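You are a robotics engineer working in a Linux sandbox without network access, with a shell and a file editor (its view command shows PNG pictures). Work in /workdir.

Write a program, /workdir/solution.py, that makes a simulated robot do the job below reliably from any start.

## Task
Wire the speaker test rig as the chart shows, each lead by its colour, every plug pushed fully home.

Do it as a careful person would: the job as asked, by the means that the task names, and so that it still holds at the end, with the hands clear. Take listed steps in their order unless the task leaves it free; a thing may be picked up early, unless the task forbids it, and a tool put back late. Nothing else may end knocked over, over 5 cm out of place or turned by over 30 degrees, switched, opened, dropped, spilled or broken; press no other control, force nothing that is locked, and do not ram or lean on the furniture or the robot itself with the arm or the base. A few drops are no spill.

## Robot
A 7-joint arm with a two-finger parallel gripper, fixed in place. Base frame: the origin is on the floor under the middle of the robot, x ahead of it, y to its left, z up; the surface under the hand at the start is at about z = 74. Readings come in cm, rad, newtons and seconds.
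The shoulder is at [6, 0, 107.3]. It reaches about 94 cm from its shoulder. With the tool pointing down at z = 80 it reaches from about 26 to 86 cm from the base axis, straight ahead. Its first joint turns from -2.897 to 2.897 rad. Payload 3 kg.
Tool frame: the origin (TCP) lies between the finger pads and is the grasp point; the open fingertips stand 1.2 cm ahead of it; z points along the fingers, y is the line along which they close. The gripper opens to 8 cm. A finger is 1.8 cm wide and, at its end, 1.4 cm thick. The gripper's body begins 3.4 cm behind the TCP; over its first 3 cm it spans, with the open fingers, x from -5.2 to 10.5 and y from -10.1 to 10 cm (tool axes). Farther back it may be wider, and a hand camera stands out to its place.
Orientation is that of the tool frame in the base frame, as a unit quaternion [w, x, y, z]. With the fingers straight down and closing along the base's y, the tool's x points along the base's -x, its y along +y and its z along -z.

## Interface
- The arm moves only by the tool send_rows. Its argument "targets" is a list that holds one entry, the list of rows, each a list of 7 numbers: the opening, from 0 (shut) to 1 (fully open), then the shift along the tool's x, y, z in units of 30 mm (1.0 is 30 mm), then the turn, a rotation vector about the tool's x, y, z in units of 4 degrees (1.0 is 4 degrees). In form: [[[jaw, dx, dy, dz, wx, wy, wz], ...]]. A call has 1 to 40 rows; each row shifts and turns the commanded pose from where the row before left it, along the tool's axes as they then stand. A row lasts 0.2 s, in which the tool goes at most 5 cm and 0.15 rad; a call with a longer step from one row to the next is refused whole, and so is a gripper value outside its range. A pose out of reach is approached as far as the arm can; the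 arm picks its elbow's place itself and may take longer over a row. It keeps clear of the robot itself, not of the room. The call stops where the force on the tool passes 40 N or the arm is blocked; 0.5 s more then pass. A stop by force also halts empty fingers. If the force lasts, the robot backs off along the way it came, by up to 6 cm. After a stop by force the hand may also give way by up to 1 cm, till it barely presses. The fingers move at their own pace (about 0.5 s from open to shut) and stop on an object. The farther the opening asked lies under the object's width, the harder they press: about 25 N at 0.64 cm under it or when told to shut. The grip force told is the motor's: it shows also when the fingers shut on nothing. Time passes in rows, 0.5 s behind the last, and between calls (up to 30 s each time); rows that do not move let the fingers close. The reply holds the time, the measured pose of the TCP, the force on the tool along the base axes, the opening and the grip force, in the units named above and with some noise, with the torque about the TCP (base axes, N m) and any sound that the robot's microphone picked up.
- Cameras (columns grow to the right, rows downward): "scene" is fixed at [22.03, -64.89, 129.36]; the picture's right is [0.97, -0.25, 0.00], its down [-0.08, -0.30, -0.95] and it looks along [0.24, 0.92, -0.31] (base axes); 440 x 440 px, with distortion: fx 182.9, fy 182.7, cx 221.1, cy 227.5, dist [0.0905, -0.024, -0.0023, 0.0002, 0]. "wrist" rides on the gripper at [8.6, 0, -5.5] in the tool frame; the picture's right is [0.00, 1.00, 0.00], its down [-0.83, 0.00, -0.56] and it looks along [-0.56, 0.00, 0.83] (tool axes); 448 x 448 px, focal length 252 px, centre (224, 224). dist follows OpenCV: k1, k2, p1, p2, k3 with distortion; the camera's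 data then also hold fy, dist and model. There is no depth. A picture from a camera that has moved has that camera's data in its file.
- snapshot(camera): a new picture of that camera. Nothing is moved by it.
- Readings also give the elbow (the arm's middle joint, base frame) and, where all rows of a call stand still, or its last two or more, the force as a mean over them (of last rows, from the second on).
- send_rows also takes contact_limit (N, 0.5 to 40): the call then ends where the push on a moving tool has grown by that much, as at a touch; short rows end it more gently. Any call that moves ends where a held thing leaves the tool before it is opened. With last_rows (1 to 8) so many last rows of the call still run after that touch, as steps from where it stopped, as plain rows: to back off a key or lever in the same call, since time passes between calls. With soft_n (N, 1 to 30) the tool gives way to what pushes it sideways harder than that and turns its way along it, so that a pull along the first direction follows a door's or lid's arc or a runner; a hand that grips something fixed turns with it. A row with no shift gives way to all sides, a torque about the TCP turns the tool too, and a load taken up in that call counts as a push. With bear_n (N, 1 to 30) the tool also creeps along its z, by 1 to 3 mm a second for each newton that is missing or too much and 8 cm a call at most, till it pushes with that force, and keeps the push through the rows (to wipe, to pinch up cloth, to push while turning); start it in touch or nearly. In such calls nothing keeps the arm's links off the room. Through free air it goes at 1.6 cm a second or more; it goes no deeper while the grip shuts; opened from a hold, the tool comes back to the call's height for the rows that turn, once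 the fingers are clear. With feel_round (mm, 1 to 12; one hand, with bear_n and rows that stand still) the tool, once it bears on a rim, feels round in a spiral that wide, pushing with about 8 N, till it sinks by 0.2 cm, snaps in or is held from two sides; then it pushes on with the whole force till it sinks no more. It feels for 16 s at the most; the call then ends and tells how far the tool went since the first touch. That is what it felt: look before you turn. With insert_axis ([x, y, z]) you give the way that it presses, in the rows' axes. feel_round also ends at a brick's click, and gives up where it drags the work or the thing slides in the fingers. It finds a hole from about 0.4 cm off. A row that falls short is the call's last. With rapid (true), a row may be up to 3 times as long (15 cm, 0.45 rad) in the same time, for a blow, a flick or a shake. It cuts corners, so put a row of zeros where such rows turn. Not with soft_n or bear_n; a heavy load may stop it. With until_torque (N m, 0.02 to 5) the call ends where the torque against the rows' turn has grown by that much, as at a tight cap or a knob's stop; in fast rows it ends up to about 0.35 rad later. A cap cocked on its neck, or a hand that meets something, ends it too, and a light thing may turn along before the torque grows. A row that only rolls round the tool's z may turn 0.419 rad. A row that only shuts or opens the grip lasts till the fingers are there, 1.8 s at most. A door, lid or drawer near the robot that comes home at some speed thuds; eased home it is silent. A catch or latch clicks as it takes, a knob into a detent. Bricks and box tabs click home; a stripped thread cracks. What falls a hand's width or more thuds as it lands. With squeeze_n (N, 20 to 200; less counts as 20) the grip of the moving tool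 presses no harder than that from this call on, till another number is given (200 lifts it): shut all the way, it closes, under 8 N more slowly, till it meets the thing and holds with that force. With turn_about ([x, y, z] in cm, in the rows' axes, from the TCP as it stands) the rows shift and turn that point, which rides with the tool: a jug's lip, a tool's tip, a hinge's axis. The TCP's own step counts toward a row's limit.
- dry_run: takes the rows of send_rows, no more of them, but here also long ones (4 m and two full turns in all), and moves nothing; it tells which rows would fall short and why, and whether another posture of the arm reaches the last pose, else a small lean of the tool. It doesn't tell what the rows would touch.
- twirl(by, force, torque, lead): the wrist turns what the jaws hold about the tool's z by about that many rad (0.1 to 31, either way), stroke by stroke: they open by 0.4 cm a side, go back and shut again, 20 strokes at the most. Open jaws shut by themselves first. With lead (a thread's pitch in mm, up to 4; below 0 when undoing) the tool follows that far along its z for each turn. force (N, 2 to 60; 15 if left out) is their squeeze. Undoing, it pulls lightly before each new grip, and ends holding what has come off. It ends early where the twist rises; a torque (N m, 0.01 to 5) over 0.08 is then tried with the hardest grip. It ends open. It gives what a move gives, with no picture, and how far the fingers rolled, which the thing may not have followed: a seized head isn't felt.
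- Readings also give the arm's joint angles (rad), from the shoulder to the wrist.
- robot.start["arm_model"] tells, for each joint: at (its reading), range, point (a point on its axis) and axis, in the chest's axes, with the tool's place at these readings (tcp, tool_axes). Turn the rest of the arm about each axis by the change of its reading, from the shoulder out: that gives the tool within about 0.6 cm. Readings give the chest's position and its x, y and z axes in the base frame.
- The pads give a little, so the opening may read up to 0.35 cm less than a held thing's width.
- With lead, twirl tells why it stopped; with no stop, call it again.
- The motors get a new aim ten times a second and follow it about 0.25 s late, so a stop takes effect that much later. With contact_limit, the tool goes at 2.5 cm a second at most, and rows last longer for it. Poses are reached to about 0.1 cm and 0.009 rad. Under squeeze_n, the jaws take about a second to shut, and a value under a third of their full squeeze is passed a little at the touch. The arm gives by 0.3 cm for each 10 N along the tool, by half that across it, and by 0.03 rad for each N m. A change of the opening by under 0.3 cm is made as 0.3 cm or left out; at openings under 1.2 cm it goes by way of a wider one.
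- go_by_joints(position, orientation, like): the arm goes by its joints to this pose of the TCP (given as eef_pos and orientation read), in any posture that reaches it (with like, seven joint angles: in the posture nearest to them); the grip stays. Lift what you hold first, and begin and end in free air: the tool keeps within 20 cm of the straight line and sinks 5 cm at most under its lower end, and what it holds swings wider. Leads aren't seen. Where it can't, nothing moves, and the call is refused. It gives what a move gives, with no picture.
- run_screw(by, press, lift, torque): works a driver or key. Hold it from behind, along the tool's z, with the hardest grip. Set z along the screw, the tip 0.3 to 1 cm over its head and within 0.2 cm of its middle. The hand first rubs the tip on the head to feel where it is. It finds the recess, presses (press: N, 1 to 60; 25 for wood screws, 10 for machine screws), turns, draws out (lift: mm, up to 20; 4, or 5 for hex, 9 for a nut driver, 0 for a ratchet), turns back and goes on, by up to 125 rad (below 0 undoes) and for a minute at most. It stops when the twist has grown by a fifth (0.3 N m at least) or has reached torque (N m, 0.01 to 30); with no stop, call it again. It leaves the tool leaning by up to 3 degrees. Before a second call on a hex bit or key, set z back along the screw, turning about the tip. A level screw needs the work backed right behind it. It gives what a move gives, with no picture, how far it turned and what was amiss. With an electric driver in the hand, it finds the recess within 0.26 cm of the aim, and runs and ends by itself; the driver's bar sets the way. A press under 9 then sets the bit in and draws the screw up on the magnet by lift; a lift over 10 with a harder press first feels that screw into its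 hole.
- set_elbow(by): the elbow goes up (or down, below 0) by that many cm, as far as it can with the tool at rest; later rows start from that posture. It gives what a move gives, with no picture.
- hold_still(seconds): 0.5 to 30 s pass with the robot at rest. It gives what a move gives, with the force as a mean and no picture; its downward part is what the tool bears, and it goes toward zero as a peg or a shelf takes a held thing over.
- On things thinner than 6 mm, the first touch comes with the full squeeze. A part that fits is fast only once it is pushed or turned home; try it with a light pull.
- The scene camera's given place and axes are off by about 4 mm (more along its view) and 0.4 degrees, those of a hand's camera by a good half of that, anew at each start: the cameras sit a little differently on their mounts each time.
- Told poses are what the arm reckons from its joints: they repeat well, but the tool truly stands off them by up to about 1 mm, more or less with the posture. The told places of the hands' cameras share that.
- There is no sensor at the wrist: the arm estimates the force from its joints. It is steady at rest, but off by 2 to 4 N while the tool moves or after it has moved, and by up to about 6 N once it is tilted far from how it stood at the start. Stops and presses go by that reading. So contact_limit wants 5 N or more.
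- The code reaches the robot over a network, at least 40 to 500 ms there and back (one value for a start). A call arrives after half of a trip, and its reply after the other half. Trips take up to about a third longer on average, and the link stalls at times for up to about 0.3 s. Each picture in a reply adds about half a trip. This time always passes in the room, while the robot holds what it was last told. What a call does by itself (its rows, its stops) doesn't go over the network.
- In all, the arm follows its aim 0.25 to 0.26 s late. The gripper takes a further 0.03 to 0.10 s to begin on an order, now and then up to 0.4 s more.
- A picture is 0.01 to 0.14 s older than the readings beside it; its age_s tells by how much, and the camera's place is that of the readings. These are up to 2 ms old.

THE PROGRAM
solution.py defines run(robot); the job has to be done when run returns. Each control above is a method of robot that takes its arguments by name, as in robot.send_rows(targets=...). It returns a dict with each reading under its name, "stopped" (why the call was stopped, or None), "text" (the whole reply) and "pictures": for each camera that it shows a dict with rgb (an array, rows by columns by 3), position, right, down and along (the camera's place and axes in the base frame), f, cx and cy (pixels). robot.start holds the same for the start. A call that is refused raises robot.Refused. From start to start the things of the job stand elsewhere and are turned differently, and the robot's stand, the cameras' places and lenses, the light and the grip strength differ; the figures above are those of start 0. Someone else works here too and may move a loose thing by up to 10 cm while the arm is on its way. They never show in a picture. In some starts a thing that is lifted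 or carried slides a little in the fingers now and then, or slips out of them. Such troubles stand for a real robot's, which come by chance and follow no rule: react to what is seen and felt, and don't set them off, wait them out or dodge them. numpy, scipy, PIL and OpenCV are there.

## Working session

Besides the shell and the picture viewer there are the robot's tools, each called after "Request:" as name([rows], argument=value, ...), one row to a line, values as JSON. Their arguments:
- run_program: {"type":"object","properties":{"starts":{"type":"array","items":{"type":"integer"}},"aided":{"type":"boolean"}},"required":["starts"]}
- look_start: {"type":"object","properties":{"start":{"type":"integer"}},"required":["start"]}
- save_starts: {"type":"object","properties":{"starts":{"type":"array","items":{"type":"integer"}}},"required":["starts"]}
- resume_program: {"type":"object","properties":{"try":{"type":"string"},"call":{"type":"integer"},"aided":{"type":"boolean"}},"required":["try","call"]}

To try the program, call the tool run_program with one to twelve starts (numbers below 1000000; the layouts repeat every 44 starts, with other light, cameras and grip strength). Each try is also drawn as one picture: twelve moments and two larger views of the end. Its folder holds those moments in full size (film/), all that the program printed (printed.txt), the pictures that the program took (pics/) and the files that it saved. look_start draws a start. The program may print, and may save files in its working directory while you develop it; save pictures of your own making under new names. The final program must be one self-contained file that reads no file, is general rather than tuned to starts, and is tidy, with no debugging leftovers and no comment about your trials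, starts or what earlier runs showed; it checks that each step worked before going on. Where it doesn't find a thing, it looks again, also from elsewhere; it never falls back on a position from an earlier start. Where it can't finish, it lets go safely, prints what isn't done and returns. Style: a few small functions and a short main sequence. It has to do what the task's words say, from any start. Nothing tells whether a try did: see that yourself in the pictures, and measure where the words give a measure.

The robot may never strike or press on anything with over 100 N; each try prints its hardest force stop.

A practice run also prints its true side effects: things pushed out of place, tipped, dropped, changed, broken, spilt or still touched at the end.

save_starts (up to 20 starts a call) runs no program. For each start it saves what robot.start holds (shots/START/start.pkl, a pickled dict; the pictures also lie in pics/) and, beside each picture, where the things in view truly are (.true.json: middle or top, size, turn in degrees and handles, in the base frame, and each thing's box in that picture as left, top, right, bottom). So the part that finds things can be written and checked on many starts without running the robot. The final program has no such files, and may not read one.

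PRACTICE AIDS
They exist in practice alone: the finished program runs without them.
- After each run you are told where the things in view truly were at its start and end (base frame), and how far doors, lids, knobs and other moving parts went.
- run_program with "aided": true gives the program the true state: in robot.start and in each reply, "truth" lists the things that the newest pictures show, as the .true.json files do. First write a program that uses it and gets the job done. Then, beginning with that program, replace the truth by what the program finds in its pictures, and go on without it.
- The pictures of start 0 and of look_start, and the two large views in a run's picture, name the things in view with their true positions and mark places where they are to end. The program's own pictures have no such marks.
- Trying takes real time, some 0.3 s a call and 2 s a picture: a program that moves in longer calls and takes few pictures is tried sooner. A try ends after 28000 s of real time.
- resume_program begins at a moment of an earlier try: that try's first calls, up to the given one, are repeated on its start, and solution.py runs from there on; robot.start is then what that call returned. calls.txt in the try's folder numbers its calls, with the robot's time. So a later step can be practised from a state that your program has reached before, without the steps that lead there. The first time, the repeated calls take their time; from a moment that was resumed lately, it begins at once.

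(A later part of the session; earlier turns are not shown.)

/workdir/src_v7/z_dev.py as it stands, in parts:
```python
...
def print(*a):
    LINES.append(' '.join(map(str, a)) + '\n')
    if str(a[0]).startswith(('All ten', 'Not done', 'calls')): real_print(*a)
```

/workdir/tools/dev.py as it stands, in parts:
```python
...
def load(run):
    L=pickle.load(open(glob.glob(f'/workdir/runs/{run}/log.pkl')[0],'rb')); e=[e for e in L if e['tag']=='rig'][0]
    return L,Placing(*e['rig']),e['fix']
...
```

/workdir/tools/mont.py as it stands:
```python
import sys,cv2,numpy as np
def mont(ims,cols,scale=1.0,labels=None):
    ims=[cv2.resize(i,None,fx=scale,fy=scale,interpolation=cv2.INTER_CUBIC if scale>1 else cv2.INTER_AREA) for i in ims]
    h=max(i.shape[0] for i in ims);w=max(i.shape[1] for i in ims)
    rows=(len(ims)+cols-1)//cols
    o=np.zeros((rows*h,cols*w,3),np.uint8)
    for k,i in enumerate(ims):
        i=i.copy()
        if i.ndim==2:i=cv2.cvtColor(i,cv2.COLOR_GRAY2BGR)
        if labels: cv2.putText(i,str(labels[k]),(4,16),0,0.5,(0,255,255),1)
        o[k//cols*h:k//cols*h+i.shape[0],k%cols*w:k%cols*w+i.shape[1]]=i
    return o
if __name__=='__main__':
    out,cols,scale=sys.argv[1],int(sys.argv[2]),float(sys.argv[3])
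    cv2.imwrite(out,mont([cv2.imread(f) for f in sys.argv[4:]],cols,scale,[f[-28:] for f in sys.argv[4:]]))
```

View /workdir/v/a.png

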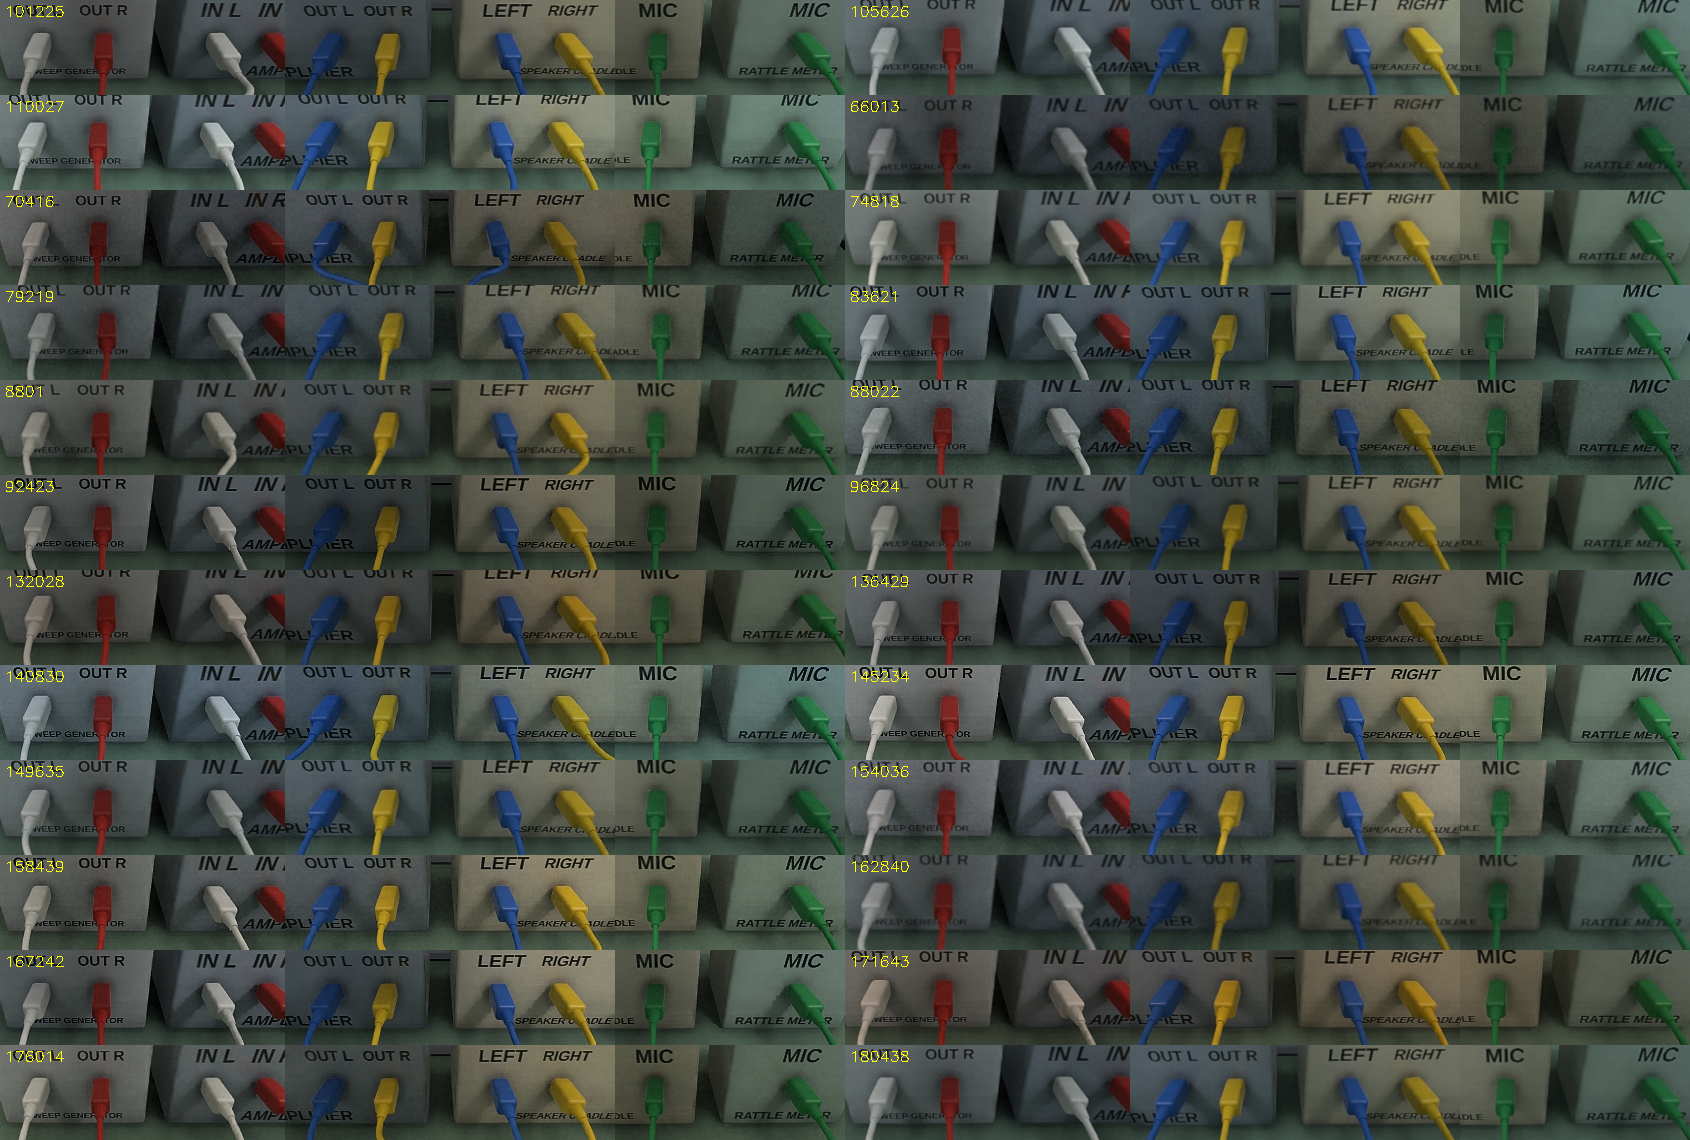

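Request:
run_program(starts=[220001,224407,228809,233215,237617,242020,246431,250832,255233,259637,264041,268410])

```text
start 220001: the program ran to its end; ended at 718 s after 420 calls; force stops 0; side effects: none; picture: runs/044_start220001/film.png
truly, at the start (base frame, cm): white lead middle [44.7, 14.7, 74.3]; white plug middle [51.9, 25.4, 74.7], turned -50.0 degrees; white plug middle [56.4, 20.0, 74.7], turned -50.0 degrees; red lead middle [40.4, 24.8, 74.3]; blue lead middle [58.6, 3.7, 74.3]; blue plug middle [66.6, 13.7, 74.7], turned -54.0 degrees; blue plug middle [70.7, 8.0, 74.7], turned -54.0 degrees; yellow lead middle [49.1, 12.1, 74.4]; yellow plug middle [55.3, 23.5, 74.7], turned -45.0 degrees; yellow plug middle [60.2, 18.5, 74.7], turned -45.0 degrees; green lead middle [76.8, -7.7, 74.3]; green plug middle [75.3, 4.3, 74.7], turned -10.0 degrees; green plug middle [82.2, 3.1, 74.7], turned -10.0 degrees
truly, at the end (base frame, cm): white lead middle [36.7, 36.0, 76.4]; white plug middle [40.4, 48.9, 78.5], turned -45.0 degrees; white plug middle [50.3, 39.0, 78.5], turned -45.0 degrees; red lead middle [40.4, 32.2, 76.3]; red plug middle [44.0, 45.4, 78.5], turned -45.0 degrees; red plug middle [53.5, 35.9, 78.5], turned -45.0 degrees; blue lead middle [56.0, 16.8, 76.5]; yellow lead middle [57.7, 15.2, 76.2]; green lead middle [72.8, -0.4, 76.3]
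truly, parts that move: door lever turns from 0 (shut) to 40 (open) degrees: -0 at the start, -0 to -0 on the way, -0 at the end
All ten plugs are home.

start 224407: the program ran to its end; ended at 820 s after 527 calls; force stops 0; side effects: none; picture: runs/044_start224407/film.png
truly, at the start (base frame, cm): white lead middle [45.8, 12.5, 74.3]; white plug middle [50.2, 23.7, 74.7], turned -41.0 degrees; white plug middle [56.8, 20.6, 74.7], turned -42.0 degrees; red lead middle [40.1, 27.7, 74.3]; red plug middle [39.0, 40.5, 74.7], turned -11.0 degrees; red plug middle [45.9, 39.2, 74.7], turned -11.0 degrees; blue lead middle [52.6, 1.9, 74.3]; blue plug middle [59.0, 13.1, 74.7], turned -45.0 degrees; blue plug middle [63.9, 8.1, 74.7], turned -45.0 degrees; yellow lead middle [47.1, 12.0, 74.4]; yellow plug middle [54.6, 23.1, 74.7], turned -46.0 degrees; yellow plug middle [58.4, 17.0, 74.7], turned -48.0 degrees; green lead middle [70.1, -10.9, 74.3]; green plug middle [73.5, 0.7, 74.7], turned -33.0 degrees
truly, at the end (base frame, cm): white lead middle [36.6, 36.0, 76.4]; white plug middle [40.4, 48.9, 78.5], turned -45.0 degrees; white plug middle [50.3, 39.0, 78.5], turned -45.0 degrees; red lead middle [40.4, 32.2, 76.3]; red plug middle [44.0, 45.4, 78.5], turned -45.0 degrees; red plug middle [53.5, 35.9, 78.5], turned -45.0 degrees; blue lead middle [54.3, 18.6, 76.3]; yellow lead middle [58.7, 14.1, 76.2]; green lead middle [72.8, -0.4, 76.4]
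All ten plugs are home.

start 228809: the program ran to its end; ended at 828 s after 451 calls; force stops 0; side effects: none; picture: runs/044_start228809/film.png
truly, at the start (base frame, cm): white lead middle [42.2, -24.3, 74.3]; white plug middle [52.0, -15.9, 74.7], turned -65.0 degrees; white plug middle [54.9, -22.3, 74.7], turned -65.0 degrees; red lead middle [37.0, 0.1, 74.3]; red plug middle [49.8, 0.9, 74.7], turned -102.0 degrees; red plug middle [48.4, -5.9, 74.7], turned -102.0 degrees; blue lead middle [30.5, -47.1, 74.4]; blue plug middle [41.0, -39.5, 74.7], turned -70.0 degrees; yellow lead middle [40.6, -37.3, 74.3]; yellow plug middle [51.1, -29.8, 74.7], turned -70.0 degrees; yellow plug middle [53.4, -36.4, 74.7], turned -70.0 degrees; green lead middle [41.4, -48.1, 74.3]; green plug middle [52.1, -42.5, 74.7], turned -79.0 degrees
truly, at the end (base frame, cm): white lead middle [46.5, -7.3, 76.3]; white plug middle [58.2, 1.0, 78.5], turned -90.0 degrees; white plug middle [58.2, -13.0, 78.5], turned -90.0 degrees; red lead middle [46.4, -9.5, 76.5]; red plug middle [58.2, -4.0, 78.5], turned -90.0 degrees; red plug middle [58.2, -17.5, 78.5], turned -90.0 degrees; blue lead middle [46.5, -30.4, 76.3]; yellow lead middle [46.4, -36.3, 76.3]; green lead middle [46.2, -56.8, 76.3]
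truly, parts that move: door lever turns from 0 (shut) to 40 (open) degrees: -0 at the start, -0 to -0 on the way, -0 at the end
All ten plugs are home.

start 233215: the program ran to its end; ended at 759 s after 426 calls; force stops 0; side effects: none; picture: runs/044_start233215/film.png
truly, at the start (base frame, cm): white lead middle [34.6, 32.5, 74.3]; white plug middle [34.9, 45.4, 74.7], turned -17.0 degrees; white plug middle [41.6, 43.4, 74.7], turned -17.0 degrees; red lead middle [20.4, 47.6, 74.3]; red plug middle [28.6, 57.6, 74.7], turned -55.0 degrees; red plug middle [32.6, 51.8, 74.7], turned -55.0 degrees; blue lead middle [50.8, 8.0, 74.4]; blue plug middle [48.9, 20.9, 74.7], turned -8.0 degrees; blue plug middle [56.2, 19.6, 74.7], turned -5.0 degrees; yellow lead middle [46.7, 20.8, 74.3]; yellow plug middle [50.5, 33.2, 74.7], turned -33.0 degrees; yellow plug middle [56.3, 29.3, 74.7], turned -32.0 degrees; green lead middle [60.1, 14.5, 74.3]; green plug middle [64.8, 25.6, 74.7], turned -40.0 degrees; green plug middle [70.2, 21.2, 74.7], turned -40.0 degrees
truly, at the end (base frame, cm): white lead middle [30.9, 48.9, 76.4]; white plug middle [33.4, 63.1, 78.5], turned -45.0 degrees; white plug middle [43.3, 53.2, 78.5], turned -45.0 degrees; red lead middle [32.4, 47.5, 76.4]; red plug middle [36.9, 59.5, 78.5], turned -45.0 degrees; red plug middle [46.4, 50.0, 78.5], turned -45.0 degrees; blue lead middle [47.5, 32.2, 76.3]; blue plug middle [51.4, 45.0, 78.5], turned -45.0 degrees; blue plug middle [61.0, 35.5, 78.5], turned -45.0 degrees; yellow lead middle [51.6, 28.3, 76.2]; yellow plug middle [54.6, 41.9, 78.5], turned -45.0 degrees; yellow plug middle [64.5, 32.0, 78.5], turned -45.0 degrees; green lead middle [65.8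, 13.7, 76.3]; green plug middle [69.6, 25.7, 78.5], turned -45.0 degrees; green plug middle [77.7, 17.6, 78.5], turned -45.0 degrees
truly, parts that move: door lever turns from 0 (shut) to 40 (open) degrees: -0 at the start, -0 to -0 on the way, -0 at the end
All ten plugs are home.

start 237617: the program ran to its end; ended at 685 s after 438 calls; force stops 0; side effects: none; picture: runs/044_start237617/film.png
truly, at the start (base frame, cm): white lead middle [36.8, 20.6, 74.3]; white plug middle [41.0, 32.8, 74.7], turned -35.0 degrees; white plug middle [46.7, 28.8, 74.7], turned -35.0 degrees; red lead middle [26.7, 30.5, 74.3]; red plug middle [31.1, 42.6, 74.7], turned -36.0 degrees; red plug middle [36.8, 38.5, 74.7], turned -36.0 degrees; blue lead middle [59.6, 5.7, 74.3]; blue plug middle [65.1, 17.3, 74.7], turned -41.0 degrees; blue plug middle [70.4, 12.7, 74.7], turned -41.0 degrees; yellow lead middle [42.6, 9.8, 74.3]; yellow plug middle [48.9, 21.1, 74.7], turned -45.0 degrees; yellow plug middle [53.8, 16.1, 74.7], turned -45.0 degrees; green lead middle [70.9, -3.6, 74.3]; green plug middle [72.7, 8.4, 74.7], turned -25.0 degrees; green plug middle [79.0, 5.4, 74.7], turned -25.0 degrees
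truly, at the end (base frame, cm): white lead middle [38.3, 34.7, 76.4]; white plug middle [40.4, 48.9, 78.5], turned -45.0 degrees; white plug middle [50.3, 39.0, 78.5], turned -45.0 degrees; red lead middle [39.7, 33.0, 76.5]; red plug middle [44.0, 45.4, 78.5], turned -45.0 degrees; red plug middle [53.5, 35.9, 78.5], turned -45.0 degrees; blue lead middle [56.7, 16.5, 76.4]; yellow lead middle [57.9, 14.7, 76.4]; yellow plug middle [71.6, 17.8, 78.5], turned -45.0 degrees; green lead middle [72.9, -0.5, 76.3]; green plug middle [76.7, 11.5, 78.5], turned -44.0 degrees; green plug middle [84.8, 3.5, 78.5], turned -45.0 degrees
truly, parts that move: door lever turns from 0 (shut) to 40 (open) degrees: -0 at the start, -0 to -0 on the way, -0 at the end
All ten plugs are home.

start 242020: the program ran to its end; ended at 824 s after 532 calls; force stops 2, the hardest at 40 N; side effects: none; picture: runs/044_start242020/film.png
truly, at the start (base frame, cm): white lead middle [31.3, 33.3, 74.3]; white plug middle [42.1, 40.3, 74.7], turned -73.0 degrees; white plug middle [44.2, 33.6, 74.7], turned -73.0 degrees; red lead middle [16.2, 34.9, 74.3]; red plug middle [24.7, 44.6, 74.7], turned -57.0 degrees; red plug middle [28.5, 38.7, 74.7], turned -57.0 degrees; blue lead middle [48.0, 8.6, 74.3]; blue plug middle [54.4, 19.8, 74.7], turned -46.0 degrees; blue plug middle [59.3, 14.8, 74.7], turned -46.0 degrees; yellow lead middle [39.1, 18.5, 74.3]; yellow plug middle [47.1, 28.6, 74.7], turned -54.0 degrees; yellow plug middle [51.2, 22.9, 74.7], turned -54.0 degrees; green lead middle [60.5, -0.8, 74.3]; green plug middle [69.8, 7.0, 74.7], turned -67.0 degrees; green plug middle [72.6, 0.6, 74.7], turned -67.0 degrees
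truly, at the end (base frame, cm): white lead middle [29.7, 43.0, 76.5]; white plug middle [33.4, 56.0, 78.5], turned -45.0 degrees; white plug middle [43.3, 46.1, 78.5], turned -45.0 degrees; red lead middle [33.5, 39.1, 76.4]; red plug middle [36.9, 52.5, 78.5], turned -45.0 degrees; red plug middle [46.4, 42.9, 78.5], turned -45.0 degrees; blue lead middle [47.1, 25.8, 76.3]; yellow lead middle [51.1, 21.5, 76.3]; green lead middle [65.7, 6.7, 76.3]
truly, parts that move: door lever turns from 0 (shut) to 40 (open) degrees: -0 at the start, -0 to -0 on the way, -0 at the end
All ten plugs are home.

start 246431: the program ran to its end; ended at 753 s after 492 calls; force stops 0; side effects: none; picture: runs/044_start246431/film.png
truly, at the start (base frame, cm): white lead middle [41.2, 26.6, 74.3]; white plug middle [49.4, 36.2, 74.7], turned -55.0 degrees; white plug middle [53.6, 30.7, 74.7], turned -59.0 degrees; red lead middle [31.6, 31.7, 74.3]; red plug middle [38.9, 42.5, 74.7], turned -43.0 degrees; red plug middle [42.7, 37.4, 74.7], turned -49.0 degrees; blue lead middle [64.4, 4.9, 74.3]; blue plug middle [66.0, 17.7, 74.7], turned -23.0 degrees; blue plug middle [72.4, 15.0, 74.7], turned -23.0 degrees; yellow lead middle [56.9, 17.9, 74.3]; yellow plug middle [61.3, 30.1, 74.7], turned -36.0 degrees; yellow plug middle [67.0, 26.0, 74.7], turned -36.0 degrees; green lead middle [73.3, 9.5, 74.3]; green plug middle [80.2, 20.0, 74.7], turned -77.0 degrees; green plug middle [81.7, 13.2, 74.7], turned -77.0 degrees
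truly, at the end (base frame, cm): white lead middle [45.1, 41.9, 76.3]; white plug middle [47.5, 56.0, 78.5], turned -45.0 degrees; white plug middle [57.4, 46.1, 78.5], turned -45.0 degrees; red lead middle [47.2, 39.6, 76.1]; red plug middle [51.0, 52.5, 78.5], turned -45.0 degrees; red plug middle [60.6, 42.9, 78.5], turned -45.0 degrees
All ten plugs are home.

start 250832: the program ran to its end; ended at 710 s after 470 calls; force stops 0; side effects: none; picture: runs/044_start250832/film.png
truly, at the start (base frame, cm): white lead middle [29.7, 32.7, 74.3]; white plug middle [37.4, 43.1, 74.7], turned -52.0 degrees; white plug middle [41.6, 37.5, 74.7], turned -52.0 degrees; red lead middle [23.5, 42.9, 74.3]; red plug middle [28.0, 55.0, 74.7], turned -36.0 degrees; red plug middle [33.7, 50.9, 74.7], turned -36.0 degrees; blue lead middle [34.2, 11.0, 74.2]; blue plug middle [43.4, 20.0, 74.7], turned -62.0 degrees; blue plug middle [46.8, 13.8, 74.7], turned -62.0 degrees; yellow lead middle [52.3, 12.9, 74.3]; yellow plug middle [53.2, 25.7, 74.7], turned -20.0 degrees; yellow plug middle [59.8, 23.3, 74.7], turned -20.0 degrees; green lead middle [62.1, 3.1, 74.3]; green plug middle [68.0, 13.7, 74.7], turned -46.0 degrees; green plug middle [72.9, 8.6, 74.7], turned -46.0 degrees
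truly, at the end (base frame, cm): white lead middle [31.2, 41.7, 76.4]; white plug middle [33.4, 56.0, 78.5], turned -45.0 degrees; white plug middle [43.3, 46.1, 78.5], turned -45.0 degrees; red lead middle [32.6, 40.1, 76.4]; red plug middle [36.9, 52.5, 78.5], turned -45.0 degrees; red plug middle [46.4, 42.9, 78.5], turned -45.0 degrees; blue lead middle [47.1, 25.8, 76.4]; blue plug middle [51.4, 38.0, 78.5], turned -45.0 degrees; blue plug middle [60.9, 28.4, 78.5], turned -45.0 degrees; yellow lead middle [51.2, 21.4, 76.3]; yellow plug middle [54.6, 34.8, 78.5], turned -45.0 degrees; yellow plug middle [64.5, 24.9, 78.5], turned -45.0 degrees; green lead middle [65.7, 6.7, 76.3]; green plug middle [69.6, 18.7, 78.5], turned -45.0 degrees; green plug middle [77.7, 10.5, 78.5], turned -45.0 degrees
All ten plugs are home.

start 255233: the program ran to its end; ended at 929 s after 525 calls; force stops 0; side effects: none; picture: runs/044_start255233/film.png
truly, at the start (base frame, cm): white lead middle [46.8, -13.6, 74.3]; white plug middle [55.3, -5.2, 74.7], turned -51.0 degrees; white plug middle [59.8, -10.6, 74.7], turned -51.0 degrees; red lead middle [46.8, 11.4, 74.3]; red plug middle [59.3, 14.5, 74.7], turned -92.0 degrees; red plug middle [59.1, 7.5, 74.7], turned -92.0 degrees; blue lead middle [41.5, -29.4, 74.3]; blue plug middle [54.4, -29.8, 74.7], turned -108.0 degrees; blue plug middle [52.2, -36.5, 74.7], turned -108.0 degrees; yellow lead middle [38.0, -21.7, 74.4]; yellow plug middle [50.6, -18.4, 74.7], turned -90.0 degrees; yellow plug middle [50.2, -25.4, 74.7], turned -91.0 degrees; green lead middle [44.5, -50.8, 74.3]; green plug middle [54.1, -43.4, 74.7], turned -69.0 degrees; green plug middle [56.6, -50.0, 74.7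], turned -69.0 degrees
truly, at the end (base frame, cm): white lead middle [51.5, 3.8, 76.1]; white plug middle [63.2, 11.0, 78.5], turned -90.0 degrees; white plug middle [63.2, -3.0, 78.5], turned -90.0 degrees; red lead middle [51.8, 1.0, 76.1]; red plug middle [63.2, 6.0, 78.5], turned -90.0 degrees; red plug middle [63.2, -7.5, 78.5], turned -90.0 degrees; blue lead middle [51.6, -20.1, 76.4]; blue plug middle [63.2, -28.0, 78.5], turned -90.0 degrees; yellow lead middle [51.3, -25.6, 76.3]; yellow plug middle [63.2, -19.0, 78.5], turned -90.0 degrees; yellow plug middle [63.2, -33.0, 78.5], turned -90.0 degrees; green lead middle [51.2, -46.7, 76.3]; green plug middle [62.4, -41.0, 78.5], turned -90.0 degrees; green plug middle [62.4, -52.5, 78.5], turned -90.0 degrees
All ten plugs are home.

start 259637: the program ran to its end; ended at 718 s after 424 calls; force stops 0; side effects: none; picture: runs/044_start259637/film.png
truly, at the start (base frame, cm): white lead middle [43.7, 36.9, 74.3]; white plug middle [51.7, 47.0, 74.7], turned -54.0 degrees; white plug middle [55.8, 41.3, 74.7], turned -54.0 degrees; red lead middle [29.9, 48.1, 74.3]; red plug middle [38.6, 57.6, 74.7], turned -58.0 degrees; red plug middle [42.3, 51.7, 74.7], turned -58.0 degrees; blue lead middle [60.7, 6.0, 74.4]; blue plug middle [59.6, 18.8, 74.7], turned -10.0 degrees; blue plug middle [66.5, 17.6, 74.7], turned -11.0 degrees; yellow lead middle [47.3, 28.6, 74.3]; yellow plug middle [58.0, 35.7, 74.7], turned -72.0 degrees; yellow plug middle [60.1, 29.0, 74.7], turned -72.0 degrees; green lead middle [68.9, 5.3, 74.3]; green plug middle [76.0, 15.0, 74.7], turned -51.0 degrees; green plug middle [80.2, 9.5, 74.7], turned -54.0 degrees
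truly, at the end (base frame, cm): white lead middle [41.7, 45.4, 76.2]; white plug middle [44.0, 59.5, 78.5], turned -45.0 degrees; white plug middle [53.9, 49.6, 78.5], turned -45.0 degrees; red lead middle [43.1, 43.8, 76.5]; red plug middle [47.5, 56.0, 78.5], turned -45.0 degrees; red plug middle [57.1, 46.5, 78.5], turned -45.0 degrees; blue lead middle [58.1, 28.6, 76.4]; blue plug middle [62.0, 41.5, 78.5], turned -45.0 degrees; blue plug middle [71.6, 32.0, 78.5], turned -45.0 degrees; yellow lead middle [61.8, 25.0, 76.3]; yellow plug middle [65.2, 38.3, 78.5], turned -45.0 degrees; yellow plug middle [75.1, 28.4, 78.5], turned -45.0 degrees; green lead middle [76.4, 10.2, 76.3]; green plug middle [80.2, 22.2, 78.5], turned -45.0 degrees; green plug middle [88.3, 14.1, 78.5], turned -45.0 degrees
truly, parts that move: door lever turns from 0 (shut) to 40 (open) degrees: -0 at the start, -0 to -0 on the way, -0 at the end
All ten plugs are home.

start 264041: the program ran to its end; ended at 813 s after 457 calls; force stops 0; side effects: none; picture: runs/044_start264041/film.png
truly, at the start (base frame, cm): white lead middle [39.8, 41.0, 74.3]; white plug middle [49.6, 49.4, 74.7], turned -66.0 degrees; white plug middle [52.5, 43.0, 74.7], turned -66.0 degrees; red lead middle [28.2, 41.7, 74.3]; red plug middle [33.7, 53.3, 74.7], turned -41.0 degrees; red plug middle [39.0, 48.7, 74.7], turned -41.0 degrees; blue lead middle [58.8, 11.3, 74.3]; blue plug middle [62.5, 23.6, 74.7], turned -33.0 degrees; blue plug middle [68.4, 19.8, 74.7], turned -33.0 degrees; yellow lead middle [49.5, 26.4, 74.3]; yellow plug middle [58.3, 35.8, 74.7], turned -59.0 degrees; yellow plug middle [61.9, 29.8, 74.7], turned -59.0 degrees; green lead middle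 [71.3, 2.8, 74.3]; green plug middle [76.5, 13.7, 74.7], turned -43.0 degrees; green plug middle [81.7, 9.0, 74.7], turned -43.0 degrees
truly, at the end (base frame, cm): white lead middle [38.4, 48.7, 76.6]; white plug middle [40.4, 63.1, 78.5], turned -45.0 degrees; white plug middle [50.3, 53.2, 78.5], turned -45.0 degrees; red lead middle [39.7, 47.2, 76.4]; red plug middle [44.0, 59.5, 78.5], turned -45.0 degrees; red plug middle [53.5, 50.0, 78.5], turned -45.0 degrees; blue lead middle [54.6, 32.1, 76.4]; yellow lead middle [58.2, 28.5, 76.3]
All ten plugs are home.

start 268410: the program ran to its end; ended at 746 s after 462 calls; force stops 0; side effects: none; picture: runs/044_start268410/film.png
truly, at the start (base frame, cm): white lead middle [27.7, 31.5, 74.3]; white plug middle [35.7, 41.6, 74.7], turned -54.0 degrees; white plug middle [39.8, 35.9, 74.7], turned -54.0 degrees; red lead middle [20.7, 40.4, 74.3]; red plug middle [25.5, 52.4, 74.7], turned -37.0 degrees; red plug middle [31.0, 48.1, 74.7], turned -37.0 degrees; blue lead middle [47.4, 7.8, 74.3]; blue plug middle [54.4, 18.6, 74.7], turned -49.0 degrees; blue plug middle [59.0, 13.3, 74.7], turned -49.0 degrees; yellow lead middle [40.4, 26.9, 74.3]; yellow plug middle [51.5, 33.7, 74.7], turned -74.0 degrees; yellow plug middle [53.3, 26.9, 74.7], turned -74.0 degrees; green lead middle [66.6, 2.7, 74.3]; green plug middle [73.7, 12.5, 74.7], turned -52.0 degrees; green plug middle [77.9, 7.0, 74.7], turned -52.0 degrees
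truly, at the end (base frame, cm): white lead middle [30.8, 42.0, 76.3]; white plug middle [33.4, 56.0, 78.5], turned -45.0 degrees; white plug middle [43.3, 46.1, 78.5], turned -45.0 degrees; red lead middle [32.4, 40.4, 76.5]; red plug middle [36.9, 52.5, 78.5], turned -45.0 degrees; red plug middle [46.5, 42.9, 78.5], turned -45.0 degrees; blue lead middle [47.2, 25.6, 76.3]; yellow lead middle [51.2, 21.4, 76.3]; green lead middle [65.8, 6.6, 76.3]; green plug middle [69.6, 18.7, 78.5], turned -45.0 degrees; green plug middle [77.7, 10.5, 78.5], turned -44.0 degrees
All ten plugs are home.
```

```bash
cd /workdir && cmp solution.py /tmp/final_v7.py && python3 - <<'E'
import sys,glob,cv2,json,numpy as np; sys.path.insert(0,'/workdir/tools')
from mont import mont
ims=[];lab=[]
for r in sorted(glob.glob('/workdir/runs/044*')):
    F=sorted(glob.glob(r+'/pics/*_wrist.png'))[-8:]
    F.sort(key=lambda f:-json.load(open(f[:-4]+'.json'))['position'][1])
    ims.append(np.hstack([cv2.imread(F[i])[::-1,::-1][165:260,a:b] for i,a,b in ((1,115,400),(4,70,400),(6,170,400))])); lab.append(r.split('start')[1])
cv2.imwrite('/workdir/v/b.png',mont(ims,2,1.0,lab))
L=[l.split() for l in open('/workdir/runs/044_start242020/calls.txt') if len(l.split())>3]
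t=[float(l[1]) for l in L]; out=[]
for i,(l,a,b) in enumerate(zip(L,[0]+t,t)):
    k=l[3][0:2]
    out.append('\nS%d'%(i+1) if k=='sn' else 'd' if k=='dr' else ('g' if k=='go' else '')+'%.1f'%(b-a))
print('\n'.join(x for x in ' '.join(out).split('\n') if len(x)>30))
E
```

```text
S30 2.8 1.2 1.3 1.6 1.3 1.4 1.4 d 2.8 7.3 2.2 1.8 
S43 d 1.1 1.0 4.0 1.6 1.5 1.6 1.6 1.1 0.8 1.1 1.8 
S67 2.8 1.2 1.3 1.9 1.3 1.8 1.7 d 2.9 4.2 2.1 1.8 
S80 d 1.1 1.0 6.0 1.6 1.5 1.4 1.5 1.6 0.8 1.5 1.8 
S104 3.0 1.1 1.4 1.9 1.3 1.5 1.5 d 2.7 3.2 2.2 1.7 
S117 d 1.2 0.9 4.8 1.5 1.6 1.6 1.3 0.8 1.2 1.7 
S146 2.6 1.2 0.9 1.8 d 1.1 4.4 1.2 0.9 0.6 2.0 8.5 1.4 1.3 g2.3 
S168 2.6 1.1 1.4 2.1 1.3 1.4 1.4 d 2.8 4.5 2.2 1.7 
S181 d d d 1.2 0.9 4.7 1.5 1.6 1.6 1.5 1.2 0.7 1.2 1.9 
S208 2.8 1.1 1.4 1.5 1.4 0.8 0.9 d 2.8 1.3 2.2 1.7 
S221 d 1.2 0.9 5.7 1.6 1.5 1.6 1.3 1.3 0.8 1.1 1.8 
S245 2.8 1.2 1.3 1.6 1.3 1.1 1.0 d 2.8 3.9 2.2 1.8 
S258 d 1.2 0.9 6.1 1.6 1.6 1.7 1.6 0.7 1.6 1.8 
S281 2.8 1.2 0.9 2.0 d 1.1 7.8 1.2 0.7 1.2 1.9 8.6 4.4 1.3 g3.9 
S307 2.8 1.1 1.4 1.6 1.3 1.2 1.1 d 2.8 5.7 2.2 1.7 
S320 d 1.1 1.0 6.2 1.6 1.5 1.6 1.5 1.2 0.7 1.6 1.8 
S344 2.8 1.2 1.3 1.6 1.3 1.8 1.8 d 2.8 6.1 2.2 d 1.1 1.0 7.8 3.7 0.8 1.2 1.9 6.4 0.7 1.2 g5.7 
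S374 2.8 1.2 1.4 1.5 1.4 1.3 1.4 d d d d d 0.8 1.5 1.2 0.8 1.1 2.1 5.7 0.8 1.4 g4.3 
S403 2.8 1.2 1.4 1.5 1.4 1.1 1.2 d 2.7 5.6 2.1 1.8 
S416 d 1.2 0.9 4.8 1.6 1.5 1.6 1.3 1.2 0.8 1.1 2.0 
S440 2.9 1.1 1.4 1.7 1.4 1.0 0.9 d 2.8 3.9 2.2 1.7 
S453 d 1.1 1.0 4.1 1.5 1.6 1.3 1.2 1.2 0.9 1.1 1.8 
S466 d 0.8 2.3 1.4 1.5 1.6 1.2 0.7 1.2 1.7 
S488 2.8 1.2 1.3 1.8 1.4 1.3 1.2 d 2.8 2.3 2.2 1.8 
S501 d 1.2 0.9 11.0 1.6 1.5 1.4 1.3 0.8 1.1 1.8 
```

View /workdir/v/b.png

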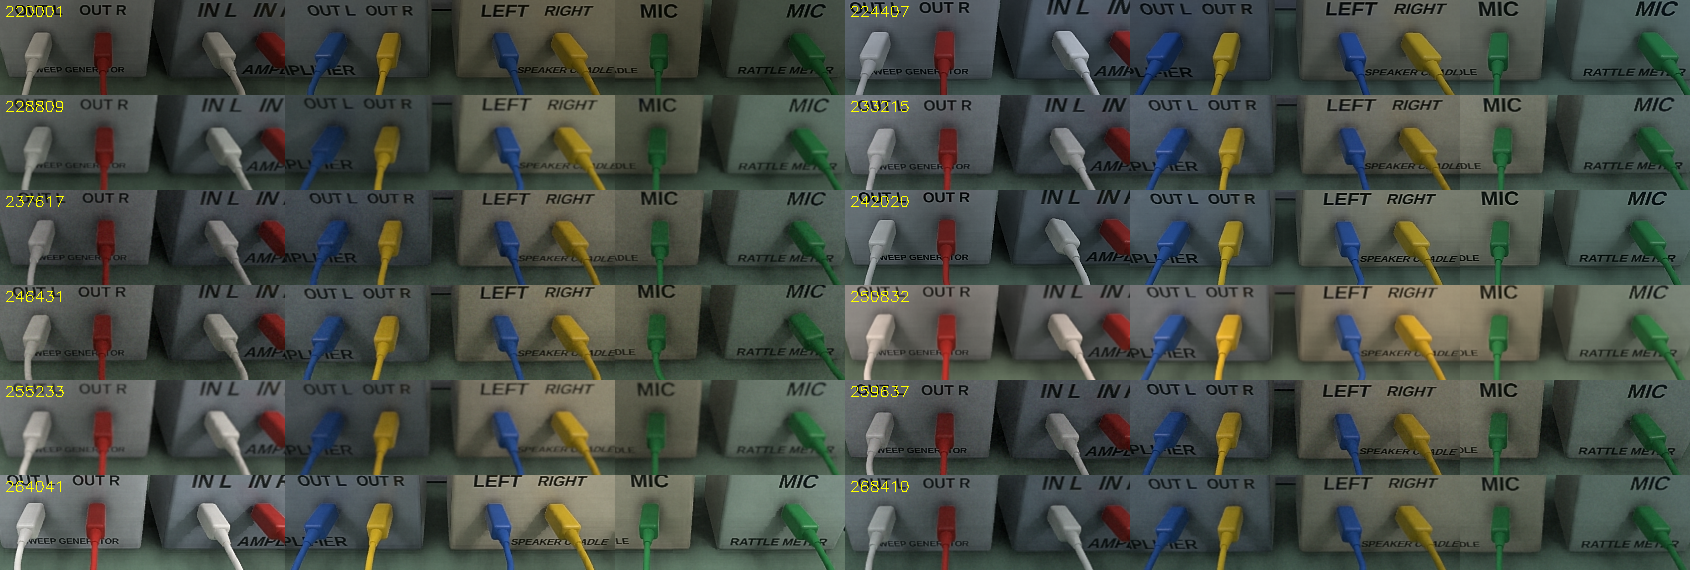

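```bash
cd /workdir && cmp solution.py /tmp/final_v7.py && echo same_as_tested && python3 -m py_compile solution.py && echo compiles && wc -l solution.py && grep -nE "open\(|pickle|truth|imwrite|np\.save|np\.load" solution.py; grep -nE "^(import|from) " solution.py; tail -n 45 solution.py
```

```text
same_as_tested
compiles
1203 solution.py
8:import copy
9:from collections import Counter, namedtuple
10:from functools import lru_cache
11:from itertools import combinations, product
13:import cv2
14:import numpy as np
15:from scipy.optimize import least_squares
16:from scipy.sparse.csgraph import shortest_path
17:from scipy.spatial.transform import Rotation
    looks, poses = [], {}
    arm.rise(BOX_TOP + 6)
    arm.set_jaws(8)
    for y in sorted(np.arange(4, -64, -9.5), reverse=bool(arm.place[1] > -30)):
        if arm.travel([-8, y, 87], frame(0, 20)):
            looks.append(arm.look())
    for socket in range(10):
        looks.sort(key=lambda look: abs(look.place[1] - SOCKET_Y[socket]))
        poses[socket] = seated_plug(looks[:2], bench, socket)
    bench.filled = {socket for socket, pose in poses.items() if pose is not None}
    return {socket: poses[socket] for socket in bench.filled if gap_of(poses[socket]) > HOME_GAP}


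def wire_up(arm, bench):
    for rounds_left in (4, 3, 2, 1, 0):
        plug_in_loose_ends(arm, bench)
        proud = inspect_sockets(arm, bench)
        if len(bench.filled) == 10 and not proud:
            return
        if not rounds_left:
            break
        for socket, pose in proud.items():
            arm.rise(HIGH)
            arm.travel([-9, SOCKET_Y[socket], HIGH], frame(0, 20))
            push_again(arm, bench, socket, pose, afresh=rounds_left in (3, 2))
            withdraw(arm)
        for colour in HUE:
            if bench.empty_sockets(colour) and not bench.plugs(colour):
                uncover(arm, bench, bench.empty_sockets(colour)[0])
    bench.filled -= proud.keys()
    raise Stuck('some plugs could not be found, taken or pushed home')


def run(robot):
    arm, bench = Arm(robot), Bench()
    try:
        locate_rig(arm)
        bench.wiring = read_chart(arm)
        wire_up(arm, bench)
        print('All ten plugs are home.')
    except (Stuck, robot.Refused) as trouble:
        left = [socket + 1 for socket in range(10) if socket not in bench.filled]
        print(f'Not done: {trouble}. Sockets with no plug home, counted from the left: {left}')
        let_go(arm)
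    arm.creep([*arm.place[:2], max(arm.place[2], HIGH)])
```

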